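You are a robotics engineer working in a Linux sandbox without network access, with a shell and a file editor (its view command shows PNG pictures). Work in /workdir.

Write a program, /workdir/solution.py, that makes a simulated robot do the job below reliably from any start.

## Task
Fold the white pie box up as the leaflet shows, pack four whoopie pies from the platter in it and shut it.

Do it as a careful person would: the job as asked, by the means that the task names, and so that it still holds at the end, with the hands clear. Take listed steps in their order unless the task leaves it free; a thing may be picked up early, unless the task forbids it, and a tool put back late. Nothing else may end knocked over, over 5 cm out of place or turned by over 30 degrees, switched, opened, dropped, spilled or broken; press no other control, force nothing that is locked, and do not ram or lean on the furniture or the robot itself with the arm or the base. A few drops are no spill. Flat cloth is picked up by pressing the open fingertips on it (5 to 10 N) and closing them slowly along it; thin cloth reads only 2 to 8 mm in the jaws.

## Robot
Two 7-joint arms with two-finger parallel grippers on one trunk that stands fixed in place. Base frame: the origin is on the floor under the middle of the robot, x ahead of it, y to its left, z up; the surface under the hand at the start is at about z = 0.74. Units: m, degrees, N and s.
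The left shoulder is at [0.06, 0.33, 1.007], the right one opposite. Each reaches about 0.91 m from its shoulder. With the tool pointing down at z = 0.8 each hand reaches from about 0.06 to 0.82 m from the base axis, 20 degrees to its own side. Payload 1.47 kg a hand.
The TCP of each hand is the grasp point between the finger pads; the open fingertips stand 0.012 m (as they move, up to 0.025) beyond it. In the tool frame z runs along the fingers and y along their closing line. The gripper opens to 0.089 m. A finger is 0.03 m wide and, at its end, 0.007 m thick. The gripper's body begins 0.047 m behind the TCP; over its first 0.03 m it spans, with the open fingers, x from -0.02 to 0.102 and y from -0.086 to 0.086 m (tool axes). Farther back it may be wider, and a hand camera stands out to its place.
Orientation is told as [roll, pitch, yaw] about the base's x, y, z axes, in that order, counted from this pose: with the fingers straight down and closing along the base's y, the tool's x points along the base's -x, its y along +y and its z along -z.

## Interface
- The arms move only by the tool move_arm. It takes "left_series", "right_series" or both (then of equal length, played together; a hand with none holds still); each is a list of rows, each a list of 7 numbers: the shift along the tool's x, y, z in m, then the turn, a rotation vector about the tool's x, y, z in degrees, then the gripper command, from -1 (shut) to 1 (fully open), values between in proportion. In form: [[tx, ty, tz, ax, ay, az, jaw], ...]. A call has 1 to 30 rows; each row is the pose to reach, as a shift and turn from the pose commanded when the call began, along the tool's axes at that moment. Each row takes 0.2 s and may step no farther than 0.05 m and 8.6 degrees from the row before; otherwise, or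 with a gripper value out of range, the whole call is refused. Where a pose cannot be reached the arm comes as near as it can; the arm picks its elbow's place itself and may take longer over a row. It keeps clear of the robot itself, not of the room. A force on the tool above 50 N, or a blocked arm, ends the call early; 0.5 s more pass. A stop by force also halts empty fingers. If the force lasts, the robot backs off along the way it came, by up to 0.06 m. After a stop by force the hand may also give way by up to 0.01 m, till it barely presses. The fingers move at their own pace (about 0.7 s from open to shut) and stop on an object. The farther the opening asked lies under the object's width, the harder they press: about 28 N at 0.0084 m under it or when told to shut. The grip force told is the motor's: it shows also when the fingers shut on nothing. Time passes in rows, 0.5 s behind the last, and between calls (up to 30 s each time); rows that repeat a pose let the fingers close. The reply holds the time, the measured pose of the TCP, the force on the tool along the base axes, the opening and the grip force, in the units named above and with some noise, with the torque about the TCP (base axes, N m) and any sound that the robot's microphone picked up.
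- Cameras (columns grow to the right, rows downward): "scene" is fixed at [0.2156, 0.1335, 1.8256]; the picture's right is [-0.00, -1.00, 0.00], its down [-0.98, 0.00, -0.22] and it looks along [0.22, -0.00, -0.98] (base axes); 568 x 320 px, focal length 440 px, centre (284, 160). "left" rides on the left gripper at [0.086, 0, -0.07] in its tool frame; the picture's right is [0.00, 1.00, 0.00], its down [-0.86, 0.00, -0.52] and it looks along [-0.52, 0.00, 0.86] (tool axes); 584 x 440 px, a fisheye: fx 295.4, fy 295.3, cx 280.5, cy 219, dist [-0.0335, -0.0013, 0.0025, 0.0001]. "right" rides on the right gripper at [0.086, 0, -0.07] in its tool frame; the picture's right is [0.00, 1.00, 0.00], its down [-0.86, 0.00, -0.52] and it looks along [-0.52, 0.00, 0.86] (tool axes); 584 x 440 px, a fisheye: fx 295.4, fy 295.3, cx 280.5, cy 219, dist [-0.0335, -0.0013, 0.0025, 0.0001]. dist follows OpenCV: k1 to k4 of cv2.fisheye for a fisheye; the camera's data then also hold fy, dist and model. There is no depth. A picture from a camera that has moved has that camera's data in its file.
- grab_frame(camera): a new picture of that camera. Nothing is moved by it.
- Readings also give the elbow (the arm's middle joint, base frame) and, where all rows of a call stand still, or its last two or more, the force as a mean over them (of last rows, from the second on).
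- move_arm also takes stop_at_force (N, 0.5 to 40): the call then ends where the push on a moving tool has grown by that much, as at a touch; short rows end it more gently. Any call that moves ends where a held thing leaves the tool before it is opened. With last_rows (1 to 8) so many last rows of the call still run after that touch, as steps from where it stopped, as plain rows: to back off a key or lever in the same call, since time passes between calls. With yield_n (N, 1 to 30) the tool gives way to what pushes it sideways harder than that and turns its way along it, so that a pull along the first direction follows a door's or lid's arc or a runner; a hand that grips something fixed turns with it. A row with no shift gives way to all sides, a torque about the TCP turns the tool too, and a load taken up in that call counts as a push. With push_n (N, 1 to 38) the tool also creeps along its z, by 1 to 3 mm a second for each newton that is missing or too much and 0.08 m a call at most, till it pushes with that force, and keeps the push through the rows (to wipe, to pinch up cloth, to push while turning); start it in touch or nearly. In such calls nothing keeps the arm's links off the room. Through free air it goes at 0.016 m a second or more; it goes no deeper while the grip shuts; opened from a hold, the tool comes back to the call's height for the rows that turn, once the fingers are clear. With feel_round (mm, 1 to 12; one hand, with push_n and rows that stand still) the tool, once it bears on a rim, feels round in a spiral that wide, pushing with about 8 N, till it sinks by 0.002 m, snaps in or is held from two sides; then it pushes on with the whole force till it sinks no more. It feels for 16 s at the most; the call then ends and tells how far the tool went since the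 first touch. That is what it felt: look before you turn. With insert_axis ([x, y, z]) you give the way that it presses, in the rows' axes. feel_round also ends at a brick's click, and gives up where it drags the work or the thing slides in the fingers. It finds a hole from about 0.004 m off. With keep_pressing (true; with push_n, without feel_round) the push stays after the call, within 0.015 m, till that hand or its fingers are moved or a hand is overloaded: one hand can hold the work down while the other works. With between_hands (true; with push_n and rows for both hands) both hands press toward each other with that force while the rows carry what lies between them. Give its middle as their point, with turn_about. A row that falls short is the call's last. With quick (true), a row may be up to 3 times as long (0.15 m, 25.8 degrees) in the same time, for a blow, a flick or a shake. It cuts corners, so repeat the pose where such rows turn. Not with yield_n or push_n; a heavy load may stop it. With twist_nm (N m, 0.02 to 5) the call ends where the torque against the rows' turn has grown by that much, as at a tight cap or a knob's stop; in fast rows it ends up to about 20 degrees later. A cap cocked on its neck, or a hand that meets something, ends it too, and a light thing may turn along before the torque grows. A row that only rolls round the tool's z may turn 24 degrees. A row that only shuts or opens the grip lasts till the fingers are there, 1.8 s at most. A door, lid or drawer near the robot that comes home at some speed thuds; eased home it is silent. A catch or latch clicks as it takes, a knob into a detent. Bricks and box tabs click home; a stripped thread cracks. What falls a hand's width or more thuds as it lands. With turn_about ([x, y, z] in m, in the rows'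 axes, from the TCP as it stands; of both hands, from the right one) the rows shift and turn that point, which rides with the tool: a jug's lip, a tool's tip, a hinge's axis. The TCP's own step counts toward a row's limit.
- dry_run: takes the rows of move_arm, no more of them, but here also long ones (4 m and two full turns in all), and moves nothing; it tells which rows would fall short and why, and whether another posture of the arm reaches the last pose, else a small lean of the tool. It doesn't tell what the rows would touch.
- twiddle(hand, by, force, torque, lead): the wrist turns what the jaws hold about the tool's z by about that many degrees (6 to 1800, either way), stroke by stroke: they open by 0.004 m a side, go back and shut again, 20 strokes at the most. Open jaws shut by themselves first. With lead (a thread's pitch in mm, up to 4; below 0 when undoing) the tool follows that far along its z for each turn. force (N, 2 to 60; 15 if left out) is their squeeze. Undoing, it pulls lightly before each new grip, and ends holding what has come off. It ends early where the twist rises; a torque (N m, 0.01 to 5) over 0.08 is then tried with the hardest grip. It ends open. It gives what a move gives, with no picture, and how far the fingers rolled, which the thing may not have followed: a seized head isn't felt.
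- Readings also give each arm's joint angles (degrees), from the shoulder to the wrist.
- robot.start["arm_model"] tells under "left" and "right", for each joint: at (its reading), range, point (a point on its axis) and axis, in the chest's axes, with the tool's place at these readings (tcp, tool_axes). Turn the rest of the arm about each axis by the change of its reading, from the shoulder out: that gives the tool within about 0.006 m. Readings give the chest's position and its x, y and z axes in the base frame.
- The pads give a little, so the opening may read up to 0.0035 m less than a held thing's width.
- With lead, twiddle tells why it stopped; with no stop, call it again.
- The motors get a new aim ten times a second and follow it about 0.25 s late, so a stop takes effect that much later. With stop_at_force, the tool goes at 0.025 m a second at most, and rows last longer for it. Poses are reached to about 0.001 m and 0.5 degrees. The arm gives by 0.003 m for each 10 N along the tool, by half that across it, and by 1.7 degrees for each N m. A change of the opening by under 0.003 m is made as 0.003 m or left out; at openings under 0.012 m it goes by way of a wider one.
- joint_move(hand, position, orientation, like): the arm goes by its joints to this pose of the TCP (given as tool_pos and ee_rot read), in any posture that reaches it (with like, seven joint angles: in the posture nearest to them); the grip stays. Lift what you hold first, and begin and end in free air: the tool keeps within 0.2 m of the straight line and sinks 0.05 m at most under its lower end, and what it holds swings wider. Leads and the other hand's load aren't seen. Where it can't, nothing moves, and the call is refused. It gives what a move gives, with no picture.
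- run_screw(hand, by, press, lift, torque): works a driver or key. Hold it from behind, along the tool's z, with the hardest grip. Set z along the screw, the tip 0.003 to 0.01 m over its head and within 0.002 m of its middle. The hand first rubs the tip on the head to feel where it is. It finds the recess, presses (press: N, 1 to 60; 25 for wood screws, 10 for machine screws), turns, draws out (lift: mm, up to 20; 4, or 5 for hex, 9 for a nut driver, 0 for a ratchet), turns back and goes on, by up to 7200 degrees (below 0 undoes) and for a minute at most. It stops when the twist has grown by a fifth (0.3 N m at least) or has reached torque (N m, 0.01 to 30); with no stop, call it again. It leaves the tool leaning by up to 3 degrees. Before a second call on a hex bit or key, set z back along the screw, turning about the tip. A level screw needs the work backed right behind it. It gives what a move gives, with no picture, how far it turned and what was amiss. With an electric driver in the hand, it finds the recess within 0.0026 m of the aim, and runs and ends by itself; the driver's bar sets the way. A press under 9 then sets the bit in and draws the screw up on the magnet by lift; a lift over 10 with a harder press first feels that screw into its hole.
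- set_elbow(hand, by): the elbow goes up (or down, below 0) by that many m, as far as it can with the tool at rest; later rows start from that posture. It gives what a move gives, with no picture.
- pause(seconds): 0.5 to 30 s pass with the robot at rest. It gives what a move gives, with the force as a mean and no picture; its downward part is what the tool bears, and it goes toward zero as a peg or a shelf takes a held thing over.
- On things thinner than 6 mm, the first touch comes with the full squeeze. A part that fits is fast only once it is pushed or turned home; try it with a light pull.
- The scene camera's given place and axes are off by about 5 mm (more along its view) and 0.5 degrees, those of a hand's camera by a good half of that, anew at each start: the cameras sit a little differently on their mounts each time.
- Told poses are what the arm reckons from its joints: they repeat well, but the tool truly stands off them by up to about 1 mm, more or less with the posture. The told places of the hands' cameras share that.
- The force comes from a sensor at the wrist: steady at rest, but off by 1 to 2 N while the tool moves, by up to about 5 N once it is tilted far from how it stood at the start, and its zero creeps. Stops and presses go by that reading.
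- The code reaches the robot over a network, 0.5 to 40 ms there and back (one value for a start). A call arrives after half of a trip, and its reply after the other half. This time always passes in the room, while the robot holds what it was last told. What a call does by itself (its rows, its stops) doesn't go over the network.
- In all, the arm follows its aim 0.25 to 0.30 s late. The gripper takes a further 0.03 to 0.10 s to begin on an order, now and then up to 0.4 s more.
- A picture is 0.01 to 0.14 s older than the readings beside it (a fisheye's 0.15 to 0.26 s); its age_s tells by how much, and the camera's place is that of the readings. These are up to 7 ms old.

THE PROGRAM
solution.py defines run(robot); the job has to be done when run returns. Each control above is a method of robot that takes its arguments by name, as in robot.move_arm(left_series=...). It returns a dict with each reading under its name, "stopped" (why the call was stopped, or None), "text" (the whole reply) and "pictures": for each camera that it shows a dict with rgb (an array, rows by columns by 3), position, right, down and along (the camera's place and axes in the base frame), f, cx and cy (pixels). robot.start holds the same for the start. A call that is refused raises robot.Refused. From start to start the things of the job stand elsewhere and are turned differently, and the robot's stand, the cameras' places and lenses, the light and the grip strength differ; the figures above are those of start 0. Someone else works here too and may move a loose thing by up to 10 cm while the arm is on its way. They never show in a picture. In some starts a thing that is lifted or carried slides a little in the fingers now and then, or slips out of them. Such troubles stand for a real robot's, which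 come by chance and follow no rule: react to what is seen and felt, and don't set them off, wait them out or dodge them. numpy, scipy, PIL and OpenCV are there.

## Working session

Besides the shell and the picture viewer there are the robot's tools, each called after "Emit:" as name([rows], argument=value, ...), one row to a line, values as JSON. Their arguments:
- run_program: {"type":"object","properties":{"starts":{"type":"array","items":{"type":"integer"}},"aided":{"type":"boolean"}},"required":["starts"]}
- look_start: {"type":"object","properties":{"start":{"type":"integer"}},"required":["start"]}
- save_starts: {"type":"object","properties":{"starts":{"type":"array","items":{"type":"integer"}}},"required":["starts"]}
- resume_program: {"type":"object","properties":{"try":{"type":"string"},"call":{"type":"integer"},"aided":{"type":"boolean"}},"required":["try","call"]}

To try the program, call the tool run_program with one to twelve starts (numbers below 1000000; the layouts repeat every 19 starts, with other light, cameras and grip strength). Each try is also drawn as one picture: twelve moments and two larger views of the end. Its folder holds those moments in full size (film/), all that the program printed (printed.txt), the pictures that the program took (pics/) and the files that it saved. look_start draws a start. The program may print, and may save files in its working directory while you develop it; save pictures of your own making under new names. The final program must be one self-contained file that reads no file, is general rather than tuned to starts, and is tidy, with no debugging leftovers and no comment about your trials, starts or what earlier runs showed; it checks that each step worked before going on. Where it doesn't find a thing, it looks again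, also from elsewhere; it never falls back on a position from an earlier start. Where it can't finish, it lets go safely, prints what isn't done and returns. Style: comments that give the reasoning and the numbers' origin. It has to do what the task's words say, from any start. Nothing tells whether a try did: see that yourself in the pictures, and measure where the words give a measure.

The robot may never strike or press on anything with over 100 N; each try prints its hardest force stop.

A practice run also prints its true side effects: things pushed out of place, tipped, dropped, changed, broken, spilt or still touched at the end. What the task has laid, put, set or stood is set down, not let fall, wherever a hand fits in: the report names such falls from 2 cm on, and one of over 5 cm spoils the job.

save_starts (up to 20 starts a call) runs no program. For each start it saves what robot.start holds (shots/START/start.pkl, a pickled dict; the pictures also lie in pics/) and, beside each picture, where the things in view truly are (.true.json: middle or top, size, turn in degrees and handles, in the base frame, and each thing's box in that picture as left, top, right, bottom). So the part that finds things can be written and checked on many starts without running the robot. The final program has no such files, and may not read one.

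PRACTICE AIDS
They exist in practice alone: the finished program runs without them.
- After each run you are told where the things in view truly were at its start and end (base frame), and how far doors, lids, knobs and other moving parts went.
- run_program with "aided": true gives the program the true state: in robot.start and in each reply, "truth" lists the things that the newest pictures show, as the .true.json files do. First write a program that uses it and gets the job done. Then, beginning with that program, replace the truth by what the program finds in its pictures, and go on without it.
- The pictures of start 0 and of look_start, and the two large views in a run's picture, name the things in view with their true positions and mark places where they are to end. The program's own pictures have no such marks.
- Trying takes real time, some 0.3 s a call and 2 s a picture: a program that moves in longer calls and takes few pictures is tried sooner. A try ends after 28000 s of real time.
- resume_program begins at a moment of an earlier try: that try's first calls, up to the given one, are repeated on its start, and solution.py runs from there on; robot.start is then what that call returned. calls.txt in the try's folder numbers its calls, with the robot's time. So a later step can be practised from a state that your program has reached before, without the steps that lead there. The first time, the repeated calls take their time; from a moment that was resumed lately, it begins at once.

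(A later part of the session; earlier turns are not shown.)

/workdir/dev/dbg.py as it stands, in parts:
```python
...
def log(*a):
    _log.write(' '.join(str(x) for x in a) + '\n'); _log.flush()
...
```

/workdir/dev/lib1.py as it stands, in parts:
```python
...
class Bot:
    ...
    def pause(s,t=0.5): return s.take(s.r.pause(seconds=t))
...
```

```bash
cd /workdir && sed -n 266,490p src/e_job.py
```

```text
        self.confirm(L)
        arms.go_both({hand: [on_blank(self.box, hand, 14)] for hand in (L, R)}, wait=1)
        return {hand: arms.touch(hand, 18) for hand in (L, R)}

    def gauge(self):
        """A hand's told height can be off by as much as the card is thick, so measure it on the card."""
        heights = self.touch_blank()
        if max(abs(height - CARD) for height in heights.values()) > 7:
            raise Trouble('the fingertips met something other than the flat blank')
        for hand, height in heights.items():
            self.arms.correct(hand, (height - CARD) * UP)
        self.gauged = True

    def slide_blank(self, way):
        """The fingertips press with 8 N and draw the blank along; it takes 2.6 N each."""
        arms, paths = self.arms, {}
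        for hand, height in self.touch_blank().items():
            give = arms.give(hand)
            poses = [on_blank(frame, hand, height) for frame in [self.box] + way]
            moves = [np.zeros(3)] + [b[0] - a[0] for a, b in zip(poses, poses[1:])]
            paths[hand] = [shifted(each, give @ (2.6 * move / (np.linalg.norm(move) + 0.5) - 8 * UP))
                           for each, move in zip(poses, moves)]
            paths[hand] += [paths[hand][-1], on_blank(way[-1], hand, height + 2)]
        arms.play(paths)

    def slide_tray(self, way):
        """Once it is locked, the double front wall is stiff enough to lead the box by."""
        arms = self.arms

        def pose(frame, height, opening):
            return frame.pose((0, -93, height), opening=opening)

        arms.go(R, pose(self.box, 85, 40), wait=1)
        self.confirm(R)
        arms.go(R, pose(self.box, 25, 40))
        arms.go(R, pose(self.box, 25, 18), wait=1)
        arms.go(R, pose(self.box, 25, 0), wait=3)
        arms.go(R, *[pose(frame, 25, 0) for frame in way], wait=2)
        arms.go(R, pose(way[-1], 25, 36), wait=2)

    # ------------------------------------------------------------------------------ the box
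    # A crease springs back by 50 to 65 degrees, less the longer it was held. So whatever has to
    # stand by itself is bent that far past upright and held there for 3 or 4 s.

    def raise_side(self, sign):
        name = SIDE_NAME[sign] + ' side'
        self.make_room([name], ['far side', 'front ears', 'front wall'], FRONT_WORK)
        hand = R if sign == NEAR else L
        lever = Lever(self, hand, name, (sign * 91.5, 0), (sign, 0), (0, sign), 50.5, 5.6, 12)
        lever.hover()
        lever.land()
        lever.stroke(self.hold(OTHER[hand], (-sign * 10, -sign * 15), LEAN_AWAY[OTHER[hand]], 24))
        # With the hand level again, both fingers take the wall over to 142 degrees, on an arc well
        # below its edge, and then follow it back.
        lever.play([(50, 22, 0, 0, -2, 4), (50, 24, 0, 0)])
        rows = [(36, 25, 0, 0), (26, 30, 2, 0), (15, 34, 3, 0), (5, 34, 4, 0), (-5, 34, 4, 0), (-13, 34, 4, -1),
                (-21, 34, 4, -2), (-28, 33, 4, -3), (-33, 31, 4, -3), (-36, 29, 4, -4)]
        lever.play(rows + rows[-1:] * 20)
        lever.play([(out, up, 0, 0) for out, up in ((-33, 32), (-28, 38), (-15, 46), (0, 53), (10, 60), (10, 90))])
        self.arms.go(hand, self.box.pose((sign * 90, 120 * sign, 130), opening=40))

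    def fold_ears(self, end):
        """Shut fingers come down outside each ear and sweep it round its crease to 145 degrees."""
        if end == 'front':
            self.make_room(['front ears'], ['front wall'], FRONT_WORK)
        else:
            self.make_room(['back ears', 'front grip'], ['flap', 'near wing', 'far wing'], LID_WORK)
        arms, box = self.arms, self.box
        hand, along = (R, -1) if end == 'front' else (L, 1)
        self.hold(OTHER[hand], (0, 20 if hand == R else 10), LEAN_AWAY[OTHER[hand]], 17)
        for sign in (NEAR, FAR):
            def pose(u, v, height=22):
                return box.pose((sign * u, along * v, height))

            arms.go(hand, pose(130, 128, 90), pose(130, 128), wait=1)
            arms.go(hand, pose(78, 128), pose(55, 115), pose(57, 69), step=12, wait=15)
            arms.go(hand, pose(55, 110), pose(55, 112, 90), step=20)
        arms.go(hand, box.pose((0, along * 200, 130)))

    def raise_front(self):
        """Front wall, wall top and inner wall come up as one plate, 108 mm long."""
        self.make_room(['front wall'], [], FRONT_WORK)
        self.arms.face({R: -90})
        lever = Lever(self, R, 'front wall', (0, -96.5), (0, -1), (-1, 0), 108, 2.6, 8, rz(-90))
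        lever.hover()
        lever.land()
        lever.stroke(self.hold(L, (0, 0), LEAN_AWAY[L], 22))
        lever.leave()

    def roll_front(self):
        """Roll the inner wall over the ears and down inside, while the left hand holds the far
        side. wall is the front wall's angle, roll the sum of the two creases at its top, and tilt
        how far the hand leans back from the box."""
        arms, box = self.arms, self.box

        def face(wall, roll, along=38):
            """A point on the inner wall's outer face, and its normal."""
            normal = vec(0, -sind(wall + roll), -cosd(wall + roll))
            ahead = vec(0, -cosd(wall + roll), sind(wall + roll))
            top = vec(0, -96.5 - 51.2 * cosd(wall), 1.5 + 51.2 * sind(wall))
            return top + along * ahead + 7 * (ahead if roll <= 90 else vec(0, 1, 0)) + 1.5 * normal, normal

        def across(tilt):
            return vec(0, cosd(tilt), sind(tilt))

        def shut_on(point, normal, tilt):
            return box.pose(point + 7 * abs(across(tilt) @ normal) * normal, rx(tilt))

        def inner_on(point, tilt, opening):
            return box.pose(point - across(tilt) * opening / 2, rx(tilt), opening)

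        def outer_on(height, tilt, opening):
            return box.pose(vec(0, -98, height) + across(tilt) * opening / 2, rx(tilt), opening)

        def squeeze(height, tilt):
            arms.go(R, (*outer_on(height, tilt, arms.opening(R))[:2], 0), wait=3)

        # The far side may lean out by 10 degrees, so the jaws come down wide and a little outside it.
        arms.face({L: 90})
        aside = rx(-30) @ rz(90)
        arms.go(L, box.pose((96, 35, 100), aside, 44), wait=1)
        self.confirm(L)
        arms.go(L, box.pose((96, 35, 22), aside, 44))
        self.pinch(L, (91.5, 35, 22), aside)
        # Shut fingers push the plate up against the ears and bend its upper half over them. When
        # they draw back, it stays hooked by about 50 degrees.
        rest = box.folds['front wall']
        clear = -117 - 108 * cosd(rest)
        arms.go(R, box.pose((0, clear - 5, 115), rx(30)), box.pose((0, clear, 108 * sind(rest) - 20), rx(30)))
        arms.go(R, *[shut_on(*face(wall, 0, 36), 30) for wall in np.linspace(rest - 4, 85, 6)], step=16)
        give = arms.give(R)
        arms.go(R, *[shifted(shut_on(*face(90, roll, 36), 30), -give @ box.axes @ face(90, roll)[1] * min(5, roll / 10))
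                     for roll in (0, 15, 30, 45, 60, 75, 85, 95, 100)], step=8, wait=10)
        arms.go(R, *[shut_on(*face(wall, roll), tilt) for wall, roll, tilt in (
            (90, 90, 32), (80, 75, 36), (70, 65, 40), (55, 60, 43), (40, 55, 45), (30, 50, 45))], step=12)
        # The open jaws now span the hook. The outer finger keeps the front wall up, and the inner
        # one carries the inner wall round as the hand comes upright.
        arms.go(R, inner_on(face(30, 50)[0], 45, 62), step=8, wait=3)
        for wall, roll, tilt in ((45, 60, 45), (55, 63, 45), (65, 65, 45), (75, 70, 44), (83, 78, 41)):
            arms.go(R, inner_on(face(wall, roll)[0], tilt, 62), step=8, wait=1)
        for roll, tilt in ((90, 35), (105, 30), (120, 24), (135, 17), (150, 11)):
            point, normal = face(90, roll)
            arms.go(R, shifted(inner_on(point, tilt, (point[1] + 98) / cosd(tilt)), give @ (-5 * normal[2] * UP)),
                    step=6, wait=2)
        arms.go(R, outer_on(6, 5, 29), step=3, wait=2)
        arms.go(R, outer_on(6, 3, 23), step=3, wait=2)
        # The tabs drag on the base. Rising while they squeeze, the fingers lift them along until
        # the two walls lie together, which with the gap for the ears is 10 to 11 mm.
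        for _ in range(3):
            for height in (6, 9, 12, 15, 18):
                squeeze(height, 3)
                if arms.opening(R) < 14:
                    break
            for height in (12, 9, 7):
                squeeze(height, 0)
            if arms.opening(R) < 11.5:
                break
        closed = arms.opening(R) < 14
        arms.jaw(R, WIDE)  # should the roll spring open again, it must not jam between the fingers
        if not closed:
            raise Trouble('the inner wall did not close on the front wall')
        self.unpinch(L)
        arms.go_both({L: [arms.raised(L, 100), box.pose((60, 120, 140), rz(90), 36)], R: [arms.raised(R, 80)]})
        self.lock_front()

    def lock_front(self):
        """Press on the wall's top, in the middle and if need be over each tab, till both have clicked."""
        arms, box = self.arms, self.box
        for u in (0, -45, 45):
            arms.go(R, box.pose((u, -92, 80)), wait=3)
            arms.go(R, box.pose((u, -92, 64)), wait=1)
            arms.press(R, 28)
            arms.go(R, arms.aim[R], wait=15)
            arms.ease(R)
            arms.go(R, arms.raised(R, 80))
            if arms.clicks >= 2:
                self.box = box.folded(LOCKED)
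                return

    def is_locked(self):
        """The inner wall lies within the box's outline, so the clicks have to tell for it."""
        return self.arms.clicks >= 2 and self.box.folds['front wall'] > 76

    def lift_lid(self):
        """Get the lid's end off the table, to be taken hold of. Pushed at its end, it may bend at
        either of its creases. The stroke is laid round the nearer one: if the other gives too, the
        edge only rides higher on the finger, whereas the other way round it would slip off."""
        self.make_room(['flap', 'front grip'], ['near wing', 'far wing'], LID_WORK)
        self.arms.face({L: 270})
        lever = Lever(self, L, 'lid', (0, 147.7), (0, 1), (1, 0), 225.3, 1.3, 6, rz(-90))
        lever.hover()
        lever.land()
        lever.stroke(self.hold(R, (-15, 15), LEAN_AWAY[R], 20), top=69)
        lever.leave()

    def raise_lid(self):
        """A pinch that reaches over the flap onto the lid steers both its creases, and so stands the
        back wall up against the ears. Spring and weight won't let it stay there, so the lid is led
        back to lie open at about 30 degrees."""
        arms, box = self.arms, self.box

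        def grip(state):  # the hand lies along the lid, but never so flat that it would meet the table
            return state.on_lid((0, 315, CARD / 2)), rx(max(state.lid_slope(), 25) - 90) @ rz(180)

        def drawn_back(state, by):
            pose = box.pose(*grip(state), 44)
            return shifted(pose, -by * pose[1][:, 2])

        arms.face({L: 180})
        self.hold(R, (-10, 15), LEAN_AWAY[R], 20)
        arms.go(L, shifted(drawn_back(box, 90), 70 * UP), drawn_back(box, 80), wait=1)
        arms.go(L, drawn_back(box, 0), step=20, wait=1)
        self.pinch(L, *grip(box))
        up = box.towards_folds({'back wall': 89, 'lid': 17}, 13)
        arms.go(L, *[box.pose(*grip(state)) for state in up], wait=15)
        self.lid_stood = self.has_card(L)
        down = up[-1].towards_folds({'back wall': 20, 'lid': 5}, 13)
        arms.go(L, *[box.pose(*grip(state)) for state in down], wait=1)
        self.unpinch(L)
        arms.go(L, drawn_back(down[-1], 80))

    @contextlib.contextmanager
    def lid_laid_down(self, lever, spot, tilt):
        """Wings and flap need the table behind the lid. The empty tray is hardly heavier than the lid,
        so a fingertip rocks the box onto its lid, and afterwards lets it gently back onto its base."""
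```

```bash
cd /workdir && cat src/d_arms.py; cat dev/dbg.py | head -80
```

```text
# ---------------------------------------------------------------------------------- moving

WIDE = 88.9  # the gripper's full opening
# Joint angles with the elbow up and every joint far from its ends, over the middle of the table.
EASY_POSTURE = {L: [12, -22, -15, 128, -6, 70, -135], R: [50, 10, -3, 100, 0, 72, -132]}


class Arms:
    """Moves the hands through poses (TCP, tool axes, opening) given in the base frame."""

    def __init__(self, robot):
        self.robot, self.reply = robot, robot.start
        self.error = {L: np.zeros(3), R: np.zeros(3)}  # how far a hand's told place is known to be off
        self.aim = {hand: (*self.measured(hand), self.opening(hand)) for hand in (L, R)}
        self.pressing = set()
        self.clicks = 0

    def measured(self, hand):
        turn = Rotation.from_euler('xyz', self.reply[hand + '_ee_rot'], degrees=True)
        return 1000 * np.array(self.reply[hand + '_tool_pos']) - self.error[hand], turn.as_matrix() @ DOWN

    def correct(self, hand, error):
        self.error[hand] = self.error[hand] + error
        self.aim[hand] = self.offset(hand, -error)

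    def opening(self, hand):
        return 1000 * self.reply[hand + '_opening']

    def force(self, hand):
        return np.array(self.reply.get(hand + '_mean force', self.reply[hand + '_wrist_force']))

    def grip(self, hand):
        return self.reply[hand + '_grip_force']

    def tips(self, hand):
        position, axes = self.measured(hand)
        return position + tip_reach(self.opening(hand)) * axes[:, 2]

    def picture(self, hand):
        return self.robot.grab_frame(camera=hand)['pictures'][hand]

    def give(self, hand):
        """The tool's shift per newton in this posture. Springy joints account for most of it; the
        figures are fitted to presses on the table. Aiming off by this times a force applies it."""
        model = self.robot.start['arm_model'][hand]
        turn, shift, axes, points = np.eye(3), np.zeros(3), [], []
        changes = np.subtract(self.reply[hand + '_joint angles'], model['at'])
        for axis, point, change in zip(model['axis'], model['point'], changes):
            axes.append(turn @ axis)
            points.append(turn @ point + shift)
            joint = about(axes[-1], change)
            turn, shift = joint @ turn, joint @ (shift - points[-1]) + points[-1]
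        levers = np.cross(axes, turn @ model['tcp'] + shift - np.array(points)).T
        along = self.aim[hand][1][:, 2]
        return (levers * 1300 / vec(1500, 1500, 1000, 1000, 1000, 800, 800) @ levers.T
                + 0.16 * np.eye(3) + 0.08 * np.outer(along, along))

    def play(self, paths, **options):
        """Play one pose a row for each hand. Returns whether a touch ended it early."""
        # A hand that gets no rows relaxes, so one that presses is told to stay.
        paths = {**{hand: [self.aim[hand]] for hand in self.pressing}, **paths}
        count = max(map(len, paths.values()))
        paths = {hand: list(path) + [path[-1]] * (count - len(path)) for hand, path in paths.items()}
        done = resumed = 0
        while done < count:
            series = {hand + '_series': [self.row(hand, pose) for pose in path[done:done + 30]]
                      for hand, path in paths.items()}
            try:
                self.reply = self.robot.move_arm(**series, **options)
            except self.robot.Refused as refusal:
                raise Trouble(refusal) from None
            why, text = self.reply['stopped'], self.reply['text']
            self.clicks += text.count('click')
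            for hand, path in paths.items():
                self.aim[hand] = path[done:done + 30][-1]
                if why or hand + ' hand out of reach' in text:
                    self.resync(hand)
            if 'out of reach' in text:
                raise Trouble('a hand could not reach its place')
            row = re.search(r'row (\d+)', why or '')
            if not why:
                done += 30
            elif 'held thing' in why and row and resumed < 8:
                # Card that gives between the fingers can be taken for a lost load.
                done, resumed = done + int(row[1]) - 1, resumed + 1
                paths = self.rejoin(paths, done)
                count = len(next(iter(paths.values())))
            elif 'stop_at_force' in options and 'limit' not in why:
                return True
            else:
                raise Trouble(why)
        return False

    def resync(self, hand):
        """After a stop, the robot counts from the measured pose instead of the one aimed at."""
        position, axes = self.measured(hand)
        same = Rotation.from_matrix(self.aim[hand][1].T @ axes).magnitude() < np.radians(1)
        self.aim[hand] = position, self.aim[hand][1] if same else axes, self.aim[hand][2]

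    def by_joints(self, hand, pose):
        """Go through free air into an easy posture, where the robot finds a way."""
        position = (pose[0] + self.error[hand]) / 1000
        orientation = Rotation.from_matrix(pose[1] @ DOWN).as_euler('xyz', degrees=True)
        try:
            self.reply = self.robot.joint_move(hand=hand, position=position.tolist(),
                                               orientation=orientation.tolist(), like=EASY_POSTURE[hand])
        except self.robot.Refused:
            return
        self.aim[hand] = *pose[:2], self.aim[hand][2]
        if self.reply['stopped']:
            self.resync(hand)

    def rejoin(self, paths, row):
        """Put in the rows that lead from where the hands stopped back to their paths."""
        leads = {hand: self.route(hand, [path[row]])[:-1] for hand, path in paths.items()}
        count = max(map(len, leads.values()))
        return {hand: path[:row] + leads[hand] + [path[row]] * (count - len(leads[hand])) + path[row:]
                for hand, path in paths.items()}

    def row(self, hand, pose):
        position, axes, _ = self.aim[hand]
        return [*((pose[0] - position) @ axes / 1000).tolist(),
                *Rotation.from_matrix(axes.T @ pose[1]).as_rotvec(degrees=True).tolist(),
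                float(np.clip(2 * pose[2] / WIDE - 1, -1, 1))]

    def route(self, hand, poses, step=45):
        """Straight lines through the poses, within the 50 mm and 8.6 degrees that a row may go."""
        rows, (start, axes, _) = [], self.aim[hand]
        for position, goal, opening in poses:
            turn = Rotation.from_matrix(axes.T @ goal).as_rotvec(degrees=True)
            count = int(max(np.linalg.norm(position - start) / step, np.linalg.norm(turn) / 8) - 1e-6) + 1
            rows += [(start + (position - start) * k, axes @ about(turn, k), opening)
                     for k in np.arange(1, count + 1) / count]
            start, axes = position, goal
        return rows

    def go_both(self, ways, step=45, wait=0, **options):
        paths = {hand: self.route(hand, poses, step) for hand, poses in ways.items()}
        return self.play({hand: path + path[-1:] * wait for hand, path in paths.items()}, **options)

    def go(self, hand, *poses, **options):
        return self.go_both({hand: poses}, **options)

    def offset(self, hand, by):
        return shifted(self.aim[hand], np.asarray(by, float))

    def raised(self, hand, height):
        """The present pose with the fingertips at least this high over the table."""
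        position, axes, opening = self.aim[hand]
        return self.offset(hand, UP * max(0, TABLE + height - position[2] - tip_reach(opening) * axes[2, 2]))

    def jaw(self, hand, opening, wait=2):
        self.go(hand, (*self.aim[hand][:2], opening), wait=wait)

    def touch(self, hand, depth=15):
        """Go down until the fingertips bear 2 N; returns their height over the table. A stop takes
        effect 0.3 s late, which at 10 mm/s is 3 mm and about 10 N more."""
        if not self.go(hand, self.offset(hand, -depth * UP), step=2, stop_at_force=2):
            raise Trouble('the fingertips met nothing')
        return self.tips(hand)[2] - TABLE

    def press(self, hand, force):
        """Go down to a touch, press and stay so. Returns a function giving the pose that adds a
        further force to the press."""
        self.touch(hand)
        touching, give = self.aim[hand], self.give(hand)

        def pushing(extra=0):
            return shifted(touching, give @ (extra - force * UP))

        self.go(hand, pushing(), step=4)
        self.pressing.add(hand)
        return pushing

    def ease(self, hand):
        """Take a press back straight off the card; going up from the aim would drag it along."""
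        self.pressing.discard(hand)
        self.go(hand, (self.measured(hand)[0] + 3 * UP, *self.aim[hand][1:]), step=5)

    def heading(self, hand):
        """The tool's yaw, counted the way round that this wrist can turn."""
        y_axis = self.aim[hand][1][:, 1]
        low = -45 if hand == L else -315
        return (np.degrees(np.arctan2(-y_axis[0], y_axis[1])) - low) % 360 + low

    def face(self, yaws):
        """Spin upright hands about their own axes, which may go at 24 degrees a row."""
        for _ in range(2):  # a row's turn is told from the call's start, so it must stay under 180
            turns = {hand: np.clip(yaw - self.heading(hand), -170, 170) for hand, yaw in yaws.items()}
            count = int(np.ceil(max(map(abs, turns.values())) / 22 - 0.02))
            if count:
                self.play({hand: [(self.aim[hand][0], self.aim[hand][1] @ rz(-turn * k / count), self.aim[hand][2])
                                  for k in range(1, count + 1)] for hand, turn in turns.items()})



# ================================================================= development hooks
import sys, traceback, functools, pickle
np.set_printoptions(suppress=True, precision=1, linewidth=200)
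_log = open('log.txt', 'w')
def log(*a):
    _log.write(' '.join(str(x) for x in a) + '\n'); _log.flush()
class Spy:
    def __init__(s, robot):
        s.r = robot; s.start = robot.start; s.Refused = robot.Refused; s.n = 0; s.T = {}; s.pies = []; s.job = None; s.V = []
    def __getattr__(s, name):
        def call(**kw):
            try: r = getattr(s.r, name)(**kw); s.n += 1
            except s.Refused as e: log('   >> REFUSED', name, str(e)[:300]); raise
            if name == 'joint_move':
                h = kw['hand']; log('   jm', s.n, h, 't%.0f' % r['time_s'], np.array(r[h + '_joint angles']).round(), 'elbow', r[h + '_elbow'][2], 'err', (np.array(r[h + '_tool_pos']) - kw['position']) * 1000)
            t = r.get('truth')
            if t:
                t = t['things'] if isinstance(t, dict) else t
                s.pies = [x for x in t if x['name'] == 'whoopie pie']
                s.T = {x['name'].replace('white pie box ', '').replace('left ', 'near ').replace('right ', 'far ').replace('lid wing', 'wing').replace('lid flap', 'flap'): x for x in t}
            if name == 'grab_frame' and s.job:
                s.V.append((s.n, kw['camera'], sys._getframe(3).f_code.co_name, dict(s.job.mounts), s.job.box and (s.job.box.place, s.job.box.folds), s.frame(), s.folds(), [p['centre'] for p in s.pies])); pickle.dump(s.V, open('views.pkl', 'wb'))
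            if name != 'grab_frame':
                extra = [l[:260] for l in r['text'].split('\n') if not l.startswith(('left_', 'right_', 'time_s', 'chest', 'left joints', 'right joints')) and 'as much as was asked' not in l and 'stops so far' not in l]
                if extra: log('   >>', s.n, extra)
                f = sys._getframe(1); where = []
                while f and len(where) < 2:
                    if f.f_code.co_qualname.split('.')[0] in ('Job', 'Lever'): where.append('%s:%d' % (f.f_code.co_name, f.f_lineno))
                    f = f.f_back
                if s.job and s.job.box and where and name == 'move_arm' and not where[0].startswith('home'):
                    a = s.job.arms; old = a.reply; a.reply = r; F = s.job.box
                    log('     #%d t%.0f' % (s.n, r['time_s']), '<'.join(where), *['| %s %s F%s w%.1f g%.1f j7 %.0f e%.0f' % (h[0], F.local(a.tips(h)), a.force(h) @ F.axes, a.opening(h), r[h + '_grip_force'], r[h + '_joint angles'][6], r[h + '_elbow'][2] * 1000) for h in (L, R) if h + '_series' in kw], s.changed())
                    a.reply = old
            return r
        return call
    def folds(s): return {k: v['now'] for k, v in s.T.items() if 'now' in v}
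    def changed(s):
        old = s.__dict__.setdefault('old', {}); new = s.folds()
        if 'white pie box' in s.T:
            b = s.T['white pie box']; new.update(X=b['centre'][0] * 1000, Y=b['centre'][1] * 1000, Z=b['centre'][2] * 1000, yaw=b['yaw'])
        c = {k: round(v, 1) for k, v in new.items() if abs(v - old.get(k, 0)) > 1.5}; old.update(c)
        return c or ''
    def frame(s):
        P = {'front wall': (0, -96.5), 'back wall': (0, 96.5), 'near side': (-91.5, 0), 'far side': (91.5, 0), 'white pie box': (0, 0)}
        K = [k for k in P if k in s.T]
        if 'white pie box' not in K: return None
        U = np.array([P[k] for k in K], float); X = np.array([s.T[k].get('pivot', s.T[k]['centre'])[:2] for k in K]) * 1000
        if len(K) < 3: return vec(*X[-1], s.T['white pie box']['yaw'])
        u = U - U.mean(0); x = X - X.mean(0)
        yaw = np.degrees(np.arctan2((u[:, 0] * x[:, 1] - u[:, 1] * x[:, 0]).sum(), (u * x).sum()))
        return vec(*(X.mean(0) - rz(yaw)[:2, :2] @ U.mean(0)), yaw)
def _wrap(name):
    orig = getattr(Job, name)
    def f(self, *a, **k):
        orig(self, *a, **k); q = _Q[-1]; s = self.arms.robot; t = s.frame(); tf = s.folds()
        log('#%d %s' % (s.n, name.upper()), 'q', q if q is None else round(float(q), 2), self.box.place, 'err', None if t is None else self.box.place - t,
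            {n: (round(float(v)), tf.get(n)) for n, v in self.box.folds.items() if (abs(v - tf[n]) > 3 if n in tf else False) or (a and a[0] and n in a[0])},
            'clicks', self.arms.clicks, 't%.0f' % self.arms.reply['time_s'], [tuple(np.round(self.box.local(np.array(p['centre']) * 1000)).astype(int).tolist()) + ((p['tilt'],) if p['tilt'] else ()) for p in s.pies] if name == 'survey' or self.box.folds['back wall'] else '',
            'J', *[np.array(self.arms.reply[h + '_joint angles']).round().astype(int) for h in (L, R)])
        if name == 'survey': log('   mounts', self.mounts)
        if TRUTH and t is not None:
            self.box = Box(*t, {n: (tf.get(n, v) if v else 0.0) for n, v in self.box.folds.items()})
        return q
    setattr(Job, name, f)
_wrap('look'); _wrap('survey')
def _step(name):
    orig = getattr(Job, name)
    def f(self, *a, **k):
        log('== %s' % name, *[x for x in a if not isinstance(x, list)], 'call', self.arms.robot.n, *([len(a[0]), a[0][-1].place] if name.startswith('slide') else []))
        return orig(self, *a, **k)
    setattr(Job, name, f)
for _n in 'gauge raise_side fold_ears raise_front roll_front crease_wing crease_flap lift_lid raise_lid pack_pie shut slide_blank slide_tray'.split(): _step(_n)
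_pies_in = Job.pies_in
def _pi(self, view):
    P = _pies_in(self, view); s = self.arms.robot; T = np.array([p['centre'] for p in s.pies]).reshape(-1, 3) * 1000 - (0, 0, 14)
    log('   pies', [(p.round().astype(int).tolist(), (p - T[np.linalg.norm(T - p, axis=1).argmin()]).round(1).tolist() if len(T) else None) for p in P])
    return P
Job.pies_in = _pi
```

```bash
cd /workdir && sed -i '1i BOX = (434.8, 129.3, 0.7); FOLDS = (0.4, 17.8)' dev/x7.py && cat src/*.py dev/dbg.py dev/arm.py dev/x7.py > solution.py && sed -n 215,236p runs/062_start69/calls.txt | cut -c1-260
```

```text
215 359.2 s move_arm
216 360.4 s move_arm
217 362.0 s joint_move
218 362.7 s move_arm
219 362.7 s grab_frame
220 362.8 s grab_frame
221 365.1 s move_arm
222 367.1 s move_arm
223 367.1 s grab_frame
224 368.3 s move_arm
225 369.7 s move_arm
226 371.0 s move_arm
227 374.0 s move_arm
228 375.5 s move_arm
229 376.4 s move_arm
230 378.0 s move_arm
231 380.2 s move_arm
232 381.0 s move_arm
233 382.9 s move_arm
234 383.7 s move_arm
235 385.8 s move_arm
236 387.7 s move_arm
```

Emit:
resume_program(try="062_start69", call=230, aided=true)

```text
start 69: the program crashed; ended at 378 s after 4 calls; force stops 0; side effects: pie box is still touched; pie box lid is still touched; pie box flap is still touched; picture: runs/063_start69/film.png
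truly, at the start (base frame, m): white pie box middle [0.414, 0.116, 0.741], turned -30.0 degrees; whoopie pie middle [0.462, -0.196, 0.766], turned 171.0 degrees; white pie box inside top [0.415, 0.117, 0.743], turned -30.0 degrees; whoopie pie middle [0.389, -0.241, 0.766], turned -119.0 degrees; whoopie pie middle [0.437, -0.319, 0.766], turned 31.0 degrees; whoopie pie middle [0.51, -0.275, 0.766], turned 101.0 degrees; white pie box right side middle [0.516, 0.057, 0.741], turned to 0.0 degrees (shut 90.0, open 0.0); white pie box right front ear middle [0.454, -0.049, 0.741], turned to -0.0 degrees (shut 90.0, open 0.0); white pie box right back ear middle [0.577, 0.162, 0.741], turned to 0.0 degrees (shut 90.0, open 0.0); leaflet middle [0.755, 0.149, 0.873], turned -101.0 degrees; white pie box front wall middle [0.353, 0.01, 0.741], turned to -0.0 degrees (shut 90.0, open 0.0); white pie box wall top middle [0.338, -0.015, 0.741], turned to -0.0 degrees (shut 90.0, open 0.0); platter middle [0.449, -0.258, 0.746], turned 31.0 degrees; white pie box inner wall middle [0.324, -0.04, 0.741], turned to 0.0 degrees (shut 90.0, open 0.0); white pie box back wall middle [0.476, 0.221, 0.741], turned to -0.0 degrees (shut 90.0, open 0.0); white pie box right lid wing middle [0.629, 0.272, 0.741], turned to 0.0 degrees (shut 90.0, open 0.0)
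truly, at the end (base frame, m): white pie box middle [0.435, 0.128, 0.741], turned 0.0 degrees; whoopie pie middle [0.462, -0.196, 0.766], turned 171.0 degrees; white pie box inside top [0.435, 0.13, 0.743], turned 0.0 degrees; whoopie pie middle [0.389, -0.241, 0.766], turned -119.0 degrees; whoopie pie middle [0.437, -0.319, 0.766], turned 31.0 degrees; whoopie pie middle [0.51, -0.275, 0.766], turned 101.0 degrees; white pie box lid flap middle [0.433, 0.469, 0.808], turned to 6.0 degrees (shut 90.0, open 0.0); white pie box left side middle [0.343, 0.128, 0.767], turned to 89.2 degrees (shut 90.0, open 0.0); white pie box inner wall middle [0.435, 0.038, 0.768], turned to 90.4 degrees (shut 90.0, open 0.0); white pie box wall top middle [0.435, 0.035, 0.793], turned to 88.8 degrees (shut 90.0, open 0.0); white pie box lid middle [0.434, 0.363, 0.771], turned to 18.5 degrees (shut 90.0, open 0.0); white pie box right side middle [0.527, 0.129, 0.767], turned to 89.2 degrees (shut 90.0, open 0.0); white pie box left back ear middle [0.371, 0.224, 0.767], turned to 84.5 degrees (shut 90.0, open 0.0); white pie box right front ear middle [0.498, 0.035, 0.767], turned to 89.6 degrees (shut 90.0, open 0.0); white pie box right back ear middle [0.498, 0.226, 0.767], turned to 81.2 degrees (shut 90.0, open 0.0); white pie box back wall middle [0.434, 0.25, 0.741], turned to -0.0 degrees (shut 90.0, open 0.0)
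truly, parts that move: white pie box right side turns from 90 (shut) to 0 (open) degrees: 0 at the start, 0 to 141.7 on the way, 89.2 at the end; white pie box right front ear turns from 90 (shut) to 0 (open) degrees: -0 at the start, -14.7 to 145.9 on the way, 89.6 at the end; white pie box right back ear turns from 90 (shut) to 0 (open) degrees: 0 at the start, -14.7 to 144.6 on the way, 81.2 at the end; white pie box front wall turns from 90 (shut) to 0 (open) degrees: -0 at the start, -0 to 90.6 on the way, 89.4 at the end; white pie box wall top turns from 90 (shut) to 0 (open) degrees: -0 at the start, -0 to 97.2 on the way, 88.8 at the end; white pie box inner wall turns from 90 (shut) to 0 (open) degrees: 0 at the start, 0 to 109 on the way, 90.4 at the end; white pie box back wall turns from 90 (shut) to 0 (open) degrees: -0 at the start, -0.1 to 11.1 on the way, -0 at the end; white pie box right lid wing turns from 90 (shut) to 0 (open) degrees: 0 at the start, 0 to 0.5 on the way, 0.5 at the end
Traceback (most recent call last):
  File "solution.py", line 1621, in run
    log([(t['name'][-10:], t['centre'], t.get('now')) for t in T if 'box' in t['name']])
                           ~^^^^^^^^^^
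KeyError: 'centre'
```

```bash
cd /workdir && sed -i "s/t\['centre'\], t.get('now')/t.get('centre'), t.get('now')/" dev/x7.py && cat src/*.py dev/dbg.py dev/arm.py dev/x7.py > solution.py && python -c "import ast;ast.parse(open('solution.py').read())" && echo ok
```

```text
ok
```

Emit:
resume_program(try="062_start69", call=230, aided=true)

```text
start 69: the program ran to its end; ended at 388 s after 25 calls; force stops 0; side effects: pie box is still touched; pie box lid is still touched; pie box flap is still touched; picture: runs/064_start69/film.png
truly, at the start (base frame, m): white pie box middle [0.414, 0.116, 0.741], turned -30.0 degrees; whoopie pie middle [0.462, -0.196, 0.766], turned 171.0 degrees; white pie box inside top [0.415, 0.117, 0.743], turned -30.0 degrees; whoopie pie middle [0.389, -0.241, 0.766], turned -119.0 degrees; whoopie pie middle [0.437, -0.319, 0.766], turned 31.0 degrees; whoopie pie middle [0.51, -0.275, 0.766], turned 101.0 degrees; white pie box right side middle [0.516, 0.057, 0.741], turned to 0.0 degrees (shut 90.0, open 0.0); white pie box right front ear middle [0.454, -0.049, 0.741], turned to -0.0 degrees (shut 90.0, open 0.0); white pie box right back ear middle [0.577, 0.162, 0.741], turned to 0.0 degrees (shut 90.0, open 0.0); leaflet middle [0.755, 0.149, 0.873], turned -101.0 degrees; white pie box front wall middle [0.353, 0.01, 0.741], turned to -0.0 degrees (shut 90.0, open 0.0); white pie box wall top middle [0.338, -0.015, 0.741], turned to -0.0 degrees (shut 90.0, open 0.0); platter middle [0.449, -0.258, 0.746], turned 31.0 degrees; white pie box inner wall middle [0.324, -0.04, 0.741], turned to 0.0 degrees (shut 90.0, open 0.0); white pie box back wall middle [0.476, 0.221, 0.741], turned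 to -0.0 degrees (shut 90.0, open 0.0); white pie box right lid wing middle [0.629, 0.272, 0.741], turned to 0.0 degrees (shut 90.0, open 0.0)
truly, at the end (base frame, m): white pie box middle [0.436, 0.127, 0.741], turned 0.0 degrees; whoopie pie middle [0.462, -0.196, 0.766], turned 171.0 degrees; white pie box inside top [0.436, 0.129, 0.743], turned 0.0 degrees; whoopie pie middle [0.389, -0.241, 0.766], turned -119.0 degrees; whoopie pie middle [0.437, -0.319, 0.766], turned 31.0 degrees; whoopie pie middle [0.51, -0.275, 0.766], turned 101.0 degrees; white pie box lid flap middle [0.436, 0.169, 0.985], turned to -1.8 degrees (shut 90.0, open 0.0); white pie box left side middle [0.344, 0.127, 0.767], turned to 89.2 degrees (shut 90.0, open 0.0); white pie box inner wall middle [0.436, 0.038, 0.768], turned to 90.4 degrees (shut 90.0, open 0.0); white pie box wall top middle [0.436, 0.034, 0.793], turned to 88.8 degrees (shut 90.0, open 0.0); white pie box back wall middle [0.436, 0.229, 0.767], turned to 79.4 degrees (shut 90.0, open 0.0); white pie box lid middle [0.436, 0.204, 0.879], turned to 29.1 degrees (shut 90.0, open 0.0); white pie box right side middle [0.528, 0.127, 0.767], turned to 89.1 degrees (shut 90.0, open 0.0); white pie box left back ear middle [0.373, 0.221, 0.767], turned to 88.8 degrees (shut 90.0, open 0.0); white pie box right back ear middle [0.5, 0.221, 0.767], turned to 88.8 degrees (shut 90.0, open 0.0); white pie box right front ear middle [0.499, 0.034, 0.767], turned to 89.6 degrees (shut 90.0, open 0.0)
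truly, parts that move: white pie box right side turns from 90 (shut) to 0 (open) degrees: 0 at the start, 0 to 89.2 on the way, 89.1 at the end; white pie box right front ear turns from 90 (shut) to 0 (open) degrees: -0 at the start, -0 to 89.6 on the way, 89.6 at the end; white pie box right back ear turns from 90 (shut) to 0 (open) degrees: 0 at the start, 0 to 88.8 on the way, 88.8 at the end; white pie box front wall turns from 90 (shut) to 0 (open) degrees: -0 at the start, -0 to -0 on the way, -0 at the end; white pie box wall top turns from 90 (shut) to 0 (open) degrees: -0 at the start, -0 to 88.8 on the way, 88.8 at the end; white pie box inner wall turns from 90 (shut) to 0 (open) degrees: 0 at the start, 0 to 90.4 on the way, 90.4 at the end; white pie box back wall turns from 90 (shut) to 0 (open) degrees: -0 at the start, -0 to 79.4 on the way, 79.4 at the end; white pie box right lid wing turns from 90 (shut) to 0 (open) degrees: 0 at the start, 0 to 0 on the way, 0 at the end
```

```bash
cd /workdir && cp dev/solution_062.py solution.py && cut -c1-330 runs/064_start69/log.txt; ls runs/064_start69/pics | head -30
```

```text
[('te pie box', [0.435, 0.128, 0.741], None), ('box inside', None, None), ('x lid flap', [0.433, 0.469, 0.808], 6.0), (' left side', [0.343, 0.128, 0.767], 89.2), ('inner wall', [0.435, 0.038, 0.768], 90.4), ('x wall top', [0.435, 0.035, 0.793], 88.8), ('ie box lid', [0.434, 0.363, 0.771], 18.5), ('right side', [0.527, 0.129, 0.
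left [-25.6, 38.2, -20.6, 109.7, 49.8, 97.2, -72.3] [0.2502, 0.442, 1.2069] [0.4, -0.4, 1.3] [0.4302, 0.4575, 0.804]
right [6.7, 41.8, 43.6, 122.4, 21.8, 1.5, -166.3] [0.2782, -0.2679, 1.1999] [1.3, 1.5, 16.0] [0.4248, 0.1299, 0.7635]
0 | l tip [ -0.6 305.7  54.1] F [-2.1 -0.4  1.9] J [-25.  38. -21. 110.  50.  97. -72.] E [ 249.2  441.1 1208. ] | r tip [-9.7 14.9  3.9] F [ 1.7  1.9 15.5] J [   7.   42.   44.  122.   22.    2. -166.] E [ 278.2 -267.9 1199.9]
8 | l tip [ -0.  296.5  79.3] F [ 1.9 -1.3 -1.8] J [-24.  32. -21. 113.  49.  96. -70.] E [ 234.9  427.2 1227.9] | r tip [-9.7 14.7  3.9] F [ 1.3  1.3 16.2] J [   7.   42.   44.  122.   22.    2. -166.] E [ 278.2 -267.9 1199.9]
15 | l tip [  0.5 284.8 103.7] F [ 0.9 -2.1 -2.8] J [-19.  22. -23. 119.  46.  90. -65.] E [ 200.9  399.1 1260.1] | r tip [-9.6 14.9  3.8] F [ 1.4  1.7 15.7] J [   7.   42.   44.  122.   22.    2. -166.] E [ 278.2 -267.9 1199.9]
23 | l tip [  0.6 269.1 126.9] F [ 0.3 -2.4 -4.5] J [-14.  12. -23. 125.  42.  83. -58.] E [ 160.1  375.  1284. ] | r tip [-9.6 14.9  3.9] F [ 1.4  1.8 15.6] J [   7.   42.   44.  122.   22.    2. -166.] E [ 278.2 -267.9 1199.9]
30 | l tip [  0.4 251.5 147.8] F [ 0.3 -2.3 -5.1] J [ -9.   2. -21. 130.  37.  76. -49.] E [ 117.   359.1 1297.9] | r tip [-9.7 15.   3.9] F [ 1.3  1.6 15.8] J [   7.   42.   44.  122.   22.    2. -166.] E [ 278.2 -267.9 1199.9]
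37 | l tip [  0.  230.5 166.3] F [-0.5 -3.2 -7.8] J [ -6.  -6. -18. 133.  32.  70. -39.] E [  78.2  348.2 1303.8] | r tip [-9.7 15.   3.9] F [ 1.3  1.3 16.3] J [   7.   42.   44.  122.   22.    2. -166.] E [ 278.2 -267.9 1199.9]
45 | l tip [  0.2 209.4 183.5] F [-2.7 -1.2 -5.4] J [ -4. -12. -13. 135.  26.  67. -28.] E [  46.9  341.1 1303.8] | r tip [-9.6 15.   3.9] F [ 2.1  3.9 14.9] J [   6.   42.   44.  122.   22.    1. -166.] E [ 278.2 -267.9 1199.9]
52 | l tip [  0.2 184.5 197. ] F [-2.3 -0.4 -5.2] J [ -2. -16.  -7. 136.  20.  64. -17.] E [  27.1  335.1 1302.9] | r tip [-9.5 14.9  3.9] F [ 1.8  2.5 15.3] J [   7.   42.   44.  122.   22.    1. -166.] E [ 278.2 -267.9 1199.9]
59 | l tip [  0.  159.6 206.3] F [-1.   0.3 -5.3] J [ -1. -18.  -1. 136.  14.  63.  -7.] E [  17.1  330.1 1301.9] | r tip [-9.4 15.   3.9] F [ 1.5  2.4 15.8] J [   7.   42.   44.  122.   22.    2. -166.] E [ 278.2 -267.9 1199.9]
67 | l tip [ -0.1 133.  213. ] F [-4.4  1.3 -3.6] J [  1. -18.   6. 134.   8.  64.   3.] E [  16.1  325.  1301. ] | r tip [-9.3 14.9  3.9] F [ 2.2  3.6 14.7] J [   6.   42.   44.  122.   22.    1. -166.] E [ 278.2 -267.9 1199.9]
74 | l tip [  0.  104.8 215.7] F [-5.2  1.7 -3.3] J [  2. -16.  12. 131.   2.  65.  14.] E [  25.   319.8 1301.9] | r tip [-9.2 14.3  3.9] F [ 1.7  2.9 15.1] J [   6.   42.   44.  122.   22.    1. -166.] E [ 277.9 -269.1 1200.1]
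82 | l tip [ -0.1  77.8 215. ] F [-6.1  2.2 -2.3] J [  3. -12.  19. 127.  -5.  68.  24.] E [  44.9  314.  1303.9] | r tip [-9.  14.1  3.8] F [ 2.7  2.2 15.4] J [   7.   42.   44.  122.   22.    2. -166.] E [ 277.9 -267.9 1200. ]
89 | l tip [ -0.7  50.6 211.5] F [-5.8  2.  -2.7] J [  5.  -6.  24. 122. -13.  73.  34.] E [  73.   307.  1303.1] | r tip [-8.9 13.7  3.8] F [ 2.4  1.3 15.9] J [   6.   42.   44.  122.   22.    2. -166.] E [ 278.  -269.1 1199.9]
271_scene.json
271_scene.png
272_left.json
272_left.png
273_right.json
273_right.png
274_scene.json
274_scene.png
282_scene.json
282_scene.png
284_scene.json
284_scene.png
286_scene.json
286_scene.png
288_scene.json
288_scene.png
290_scene.json
290_scene.png
292_scene.json
292_scene.png
294_scene.json
294_scene.png
295_scene.json
295_scene.png
```

View /workdir/runs/064_start69/film.png

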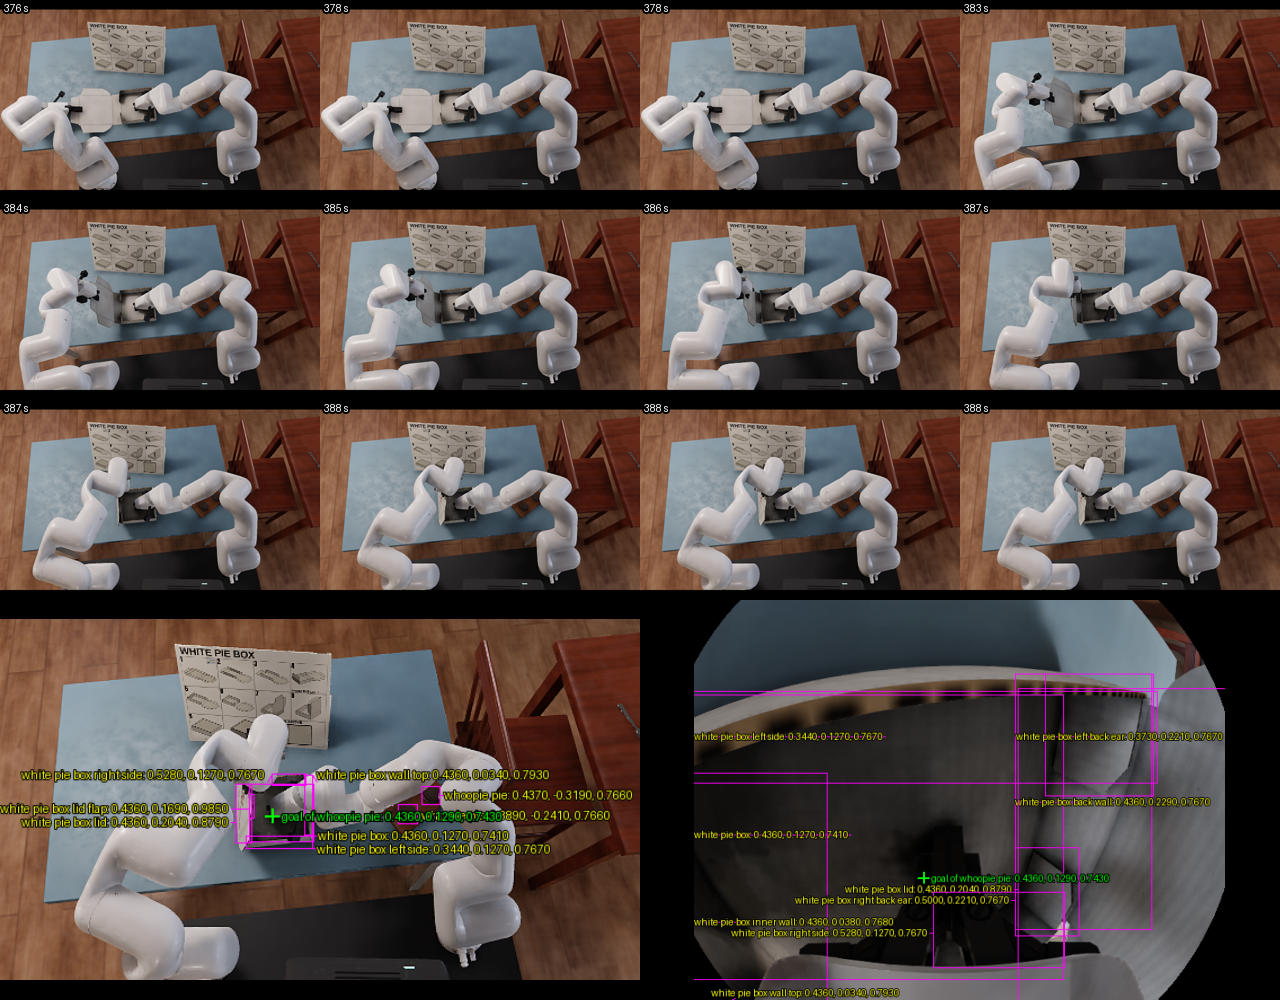

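```bash
cd /workdir && cat > dev/x8.py <<'EOF'

def run(robot):
    r = robot.start
    log(r['text'][:1500])
    r = robot.grab_frame(camera='scene')
    r = robot.grab_frame(camera='right')
    r = robot.pause(seconds=0.5)
    log(r['text'][:1500])
EOF
cat src/*.py dev/dbg.py dev/arm.py dev/x8.py > solution.py
```

```text
(no output)
```

Emit:
resume_program(try="062_start69", call=231, aided=true)

```text
start 69: the program ran to its end; ended at 381 s after 3 calls; force stops 1, the hardest at 50 N; side effects: pie box is still touched; pie box lid is still touched; pie box flap is still touched; picture: runs/065_start69/film.png
truly, at the start (base frame, m): white pie box middle [0.414, 0.116, 0.741], turned -30.0 degrees; whoopie pie middle [0.462, -0.196, 0.766], turned 171.0 degrees; white pie box inside top [0.415, 0.117, 0.743], turned -30.0 degrees; whoopie pie middle [0.389, -0.241, 0.766], turned -119.0 degrees; whoopie pie middle [0.437, -0.319, 0.766], turned 31.0 degrees; whoopie pie middle [0.51, -0.275, 0.766], turned 101.0 degrees; white pie box right side middle [0.516, 0.057, 0.741], turned to 0.0 degrees (shut 90.0, open 0.0); white pie box right front ear middle [0.454, -0.049, 0.741], turned to -0.0 degrees (shut 90.0, open 0.0); white pie box right back ear middle [0.577, 0.162, 0.741], turned to 0.0 degrees (shut 90.0, open 0.0); leaflet middle [0.755, 0.149, 0.873], turned -101.0 degrees; white pie box front wall middle [0.353, 0.01, 0.741], turned to -0.0 degrees (shut 90.0, open 0.0); white pie box wall top middle [0.338, -0.015, 0.741], turned to -0.0 degrees (shut 90.0, open 0.0); platter middle [0.449, -0.258, 0.746], turned 31.0 degrees; white pie box inner wall middle [0.324, -0.04, 0.741], turned to 0.0 degrees (shut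 90.0, open 0.0); white pie box back wall middle [0.476, 0.221, 0.741], turned to -0.0 degrees (shut 90.0, open 0.0); white pie box right lid wing middle [0.629, 0.272, 0.741], turned to 0.0 degrees (shut 90.0, open 0.0)
truly, at the end (base frame, m): white pie box middle [0.437, 0.127, 0.743], turned 1.0 degrees; whoopie pie middle [0.462, -0.196, 0.766], turned 171.0 degrees; white pie box inside top [0.437, 0.129, 0.744], turned 1.0 degrees; whoopie pie middle [0.389, -0.241, 0.766], turned -119.0 degrees; whoopie pie middle [0.437, -0.319, 0.766], turned 31.0 degrees; whoopie pie middle [0.51, -0.275, 0.766], turned 101.0 degrees; white pie box lid flap middle [0.435, 0.347, 0.962], turned to -1.0 degrees (shut 90.0, open 0.0); white pie box left side middle [0.346, 0.126, 0.768], turned to 89.2 degrees (shut 90.0, open 0.0); white pie box inner wall middle [0.439, 0.037, 0.768], turned to 91.2 degrees (shut 90.0, open 0.0); white pie box wall top middle [0.439, 0.033, 0.793], turned to 88.0 degrees (shut 90.0, open 0.0); white pie box lid middle [0.435, 0.301, 0.859], turned to 28.2 degrees (shut 90.0, open 0.0); white pie box right side middle [0.529, 0.128, 0.768], turned to 89.0 degrees (shut 90.0, open 0.0); white pie box left back ear middle [0.373, 0.222, 0.77], turned to 84.9 degrees (shut 90.0, open 0.0); white pie box back wall middle [0.436, 0.244, 0.76], turned to 37.3 degrees (shut 90.0, open 0.0); white pie box right back ear middle [0.5, 0.224, 0.77], turned to 84.7 degrees (shut 90.0, open 0.0); white pie box right front ear middle [0.501, 0.034, 0.768], turned to 89.6 degrees (shut 90.0, open 0.0)
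truly, parts that move: white pie box right side turns from 90 (shut) to 0 (open) degrees: 0 at the start, 0 to 89.2 on the way, 89 at the end; white pie box right front ear turns from 90 (shut) to 0 (open) degrees: -0 at the start, -0 to 89.6 on the way, 89.6 at the end; white pie box right back ear turns from 90 (shut) to 0 (open) degrees: 0 at the start, 0 to 84.8 on the way, 84.7 at the end; white pie box front wall turns from 90 (shut) to 0 (open) degrees: -0 at the start, -0 to -0 on the way, -0 at the end; white pie box wall top turns from 90 (shut) to 0 (open) degrees: -0 at the start, -0 to 88.8 on the way, 88 at the end; white pie box inner wall turns from 90 (shut) to 0 (open) degrees: 0 at the start, 0 to 91.2 on the way, 91.2 at the end; white pie box back wall turns from 90 (shut) to 0 (open) degrees: -0 at the start, -0 to 37.8 on the way, 37.3 at the end; white pie box right lid wing turns from 90 (shut) to 0 (open) degrees: 0 at the start, 0 to 0 on the way, 0 at the end
```

```bash
cd /workdir && cp dev/solution_062.py solution.py && cat runs/065_start69/log.txt; ls runs/065_start69/pics
```

```text
time_s: 380.2
left_tool_pos: [0.4324, 0.3399, 0.9542]
left_ee_rot: [24.7, 0.0, -179.6]
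left_wrist_force: [0.7, -3.0, -0.9]
left_moment: [0.46, 0.09, -0.03]
left_opening: 0.0032
left_grip_force: 17.2
left_joint angles: [-2.5, -13.8, -11.9, 135.1, 23.2, 66.4, -24.4]
left_elbow: [0.039, 0.3398, 1.3042]
right_tool_pos: [0.4257, 0.1291, 0.7662]
right_ee_rot: [36.1, -0.9, 0.4]
right_wrist_force: [-0.6, -0.2, 5.2]
right_moment: [0.21, 0.18, 0.05]
right_opening: 0.0008
right_grip_force: 0.9
right_joint angles: [6.3, 41.7, 44.0, 122.5, 21.7, 1.3, -166.1]
right_elbow: [0.2781, -0.2689, 1.2011]
left joints allow a turn about the tool's z of: [220.0, -200.0]
right joints allow a turn about the tool's z of: [360.0, -80.0]
chest position: [-0.0003, -0.0012, 1.0069]
chest axes: [[1.0, -0.0001, 0.0004], [0.0001, 1.0, 0.0014], [-0.0004, -0.0014, 1.0]]
stops so far: 1, the hardest at 50 N
stopped in row 9 (right hand): the force on the tool passed its limit at 50 N (the readings are from after the stop); the commanded pose is now the measured one
time_s: 381.3
left_tool_pos: [0.4318, 0.3426, 0.9515]
left_ee_rot: [24.8, -0.1, -179.2]
left_wrist_force: [0.1, 0.4, -2.2]
left_mean force: [0.1, 0.26, -2.3]
left_moment: [0.06, -0.08, -0.03]
left_opening: 0.0032
left_grip_force: 17.2
left_joint angles: [-2.6, -13.8, -12.0, 135.4, 23.3, 66.1, -24.4]
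left_elbow: [0.039, 0.3398, 1.3042]
right_tool_pos: [0.4256, 0.1301, 0.7655]
right_ee_rot: [35.9, -0.8, 0.5]
right_wrist_force: [0.2, 0.7, 3.3]
right_mean force: [0.28, 0.75, 3.4]
right_moment: [0.08, 0.04, 0.03]
right_opening: 0.0
right_grip_force: 0.1
right_joint angles: [6.4, 41.7, 43.9, 122.4, 21.6, 1.4, -166.1]
right_elbow: [0.2781, -0.269, 1.2]
chest position: [-0.0001, -0.0001, 1.0072]
chest axes: [[1.0, 0.0, 0.0], [0.0, 1.0, 0.0], [0.0, 0.0, 1.0]]
stops so far: 1, the hardest at 50 N
272_scene.json
272_scene.png
273_right.json
273_right.png
```

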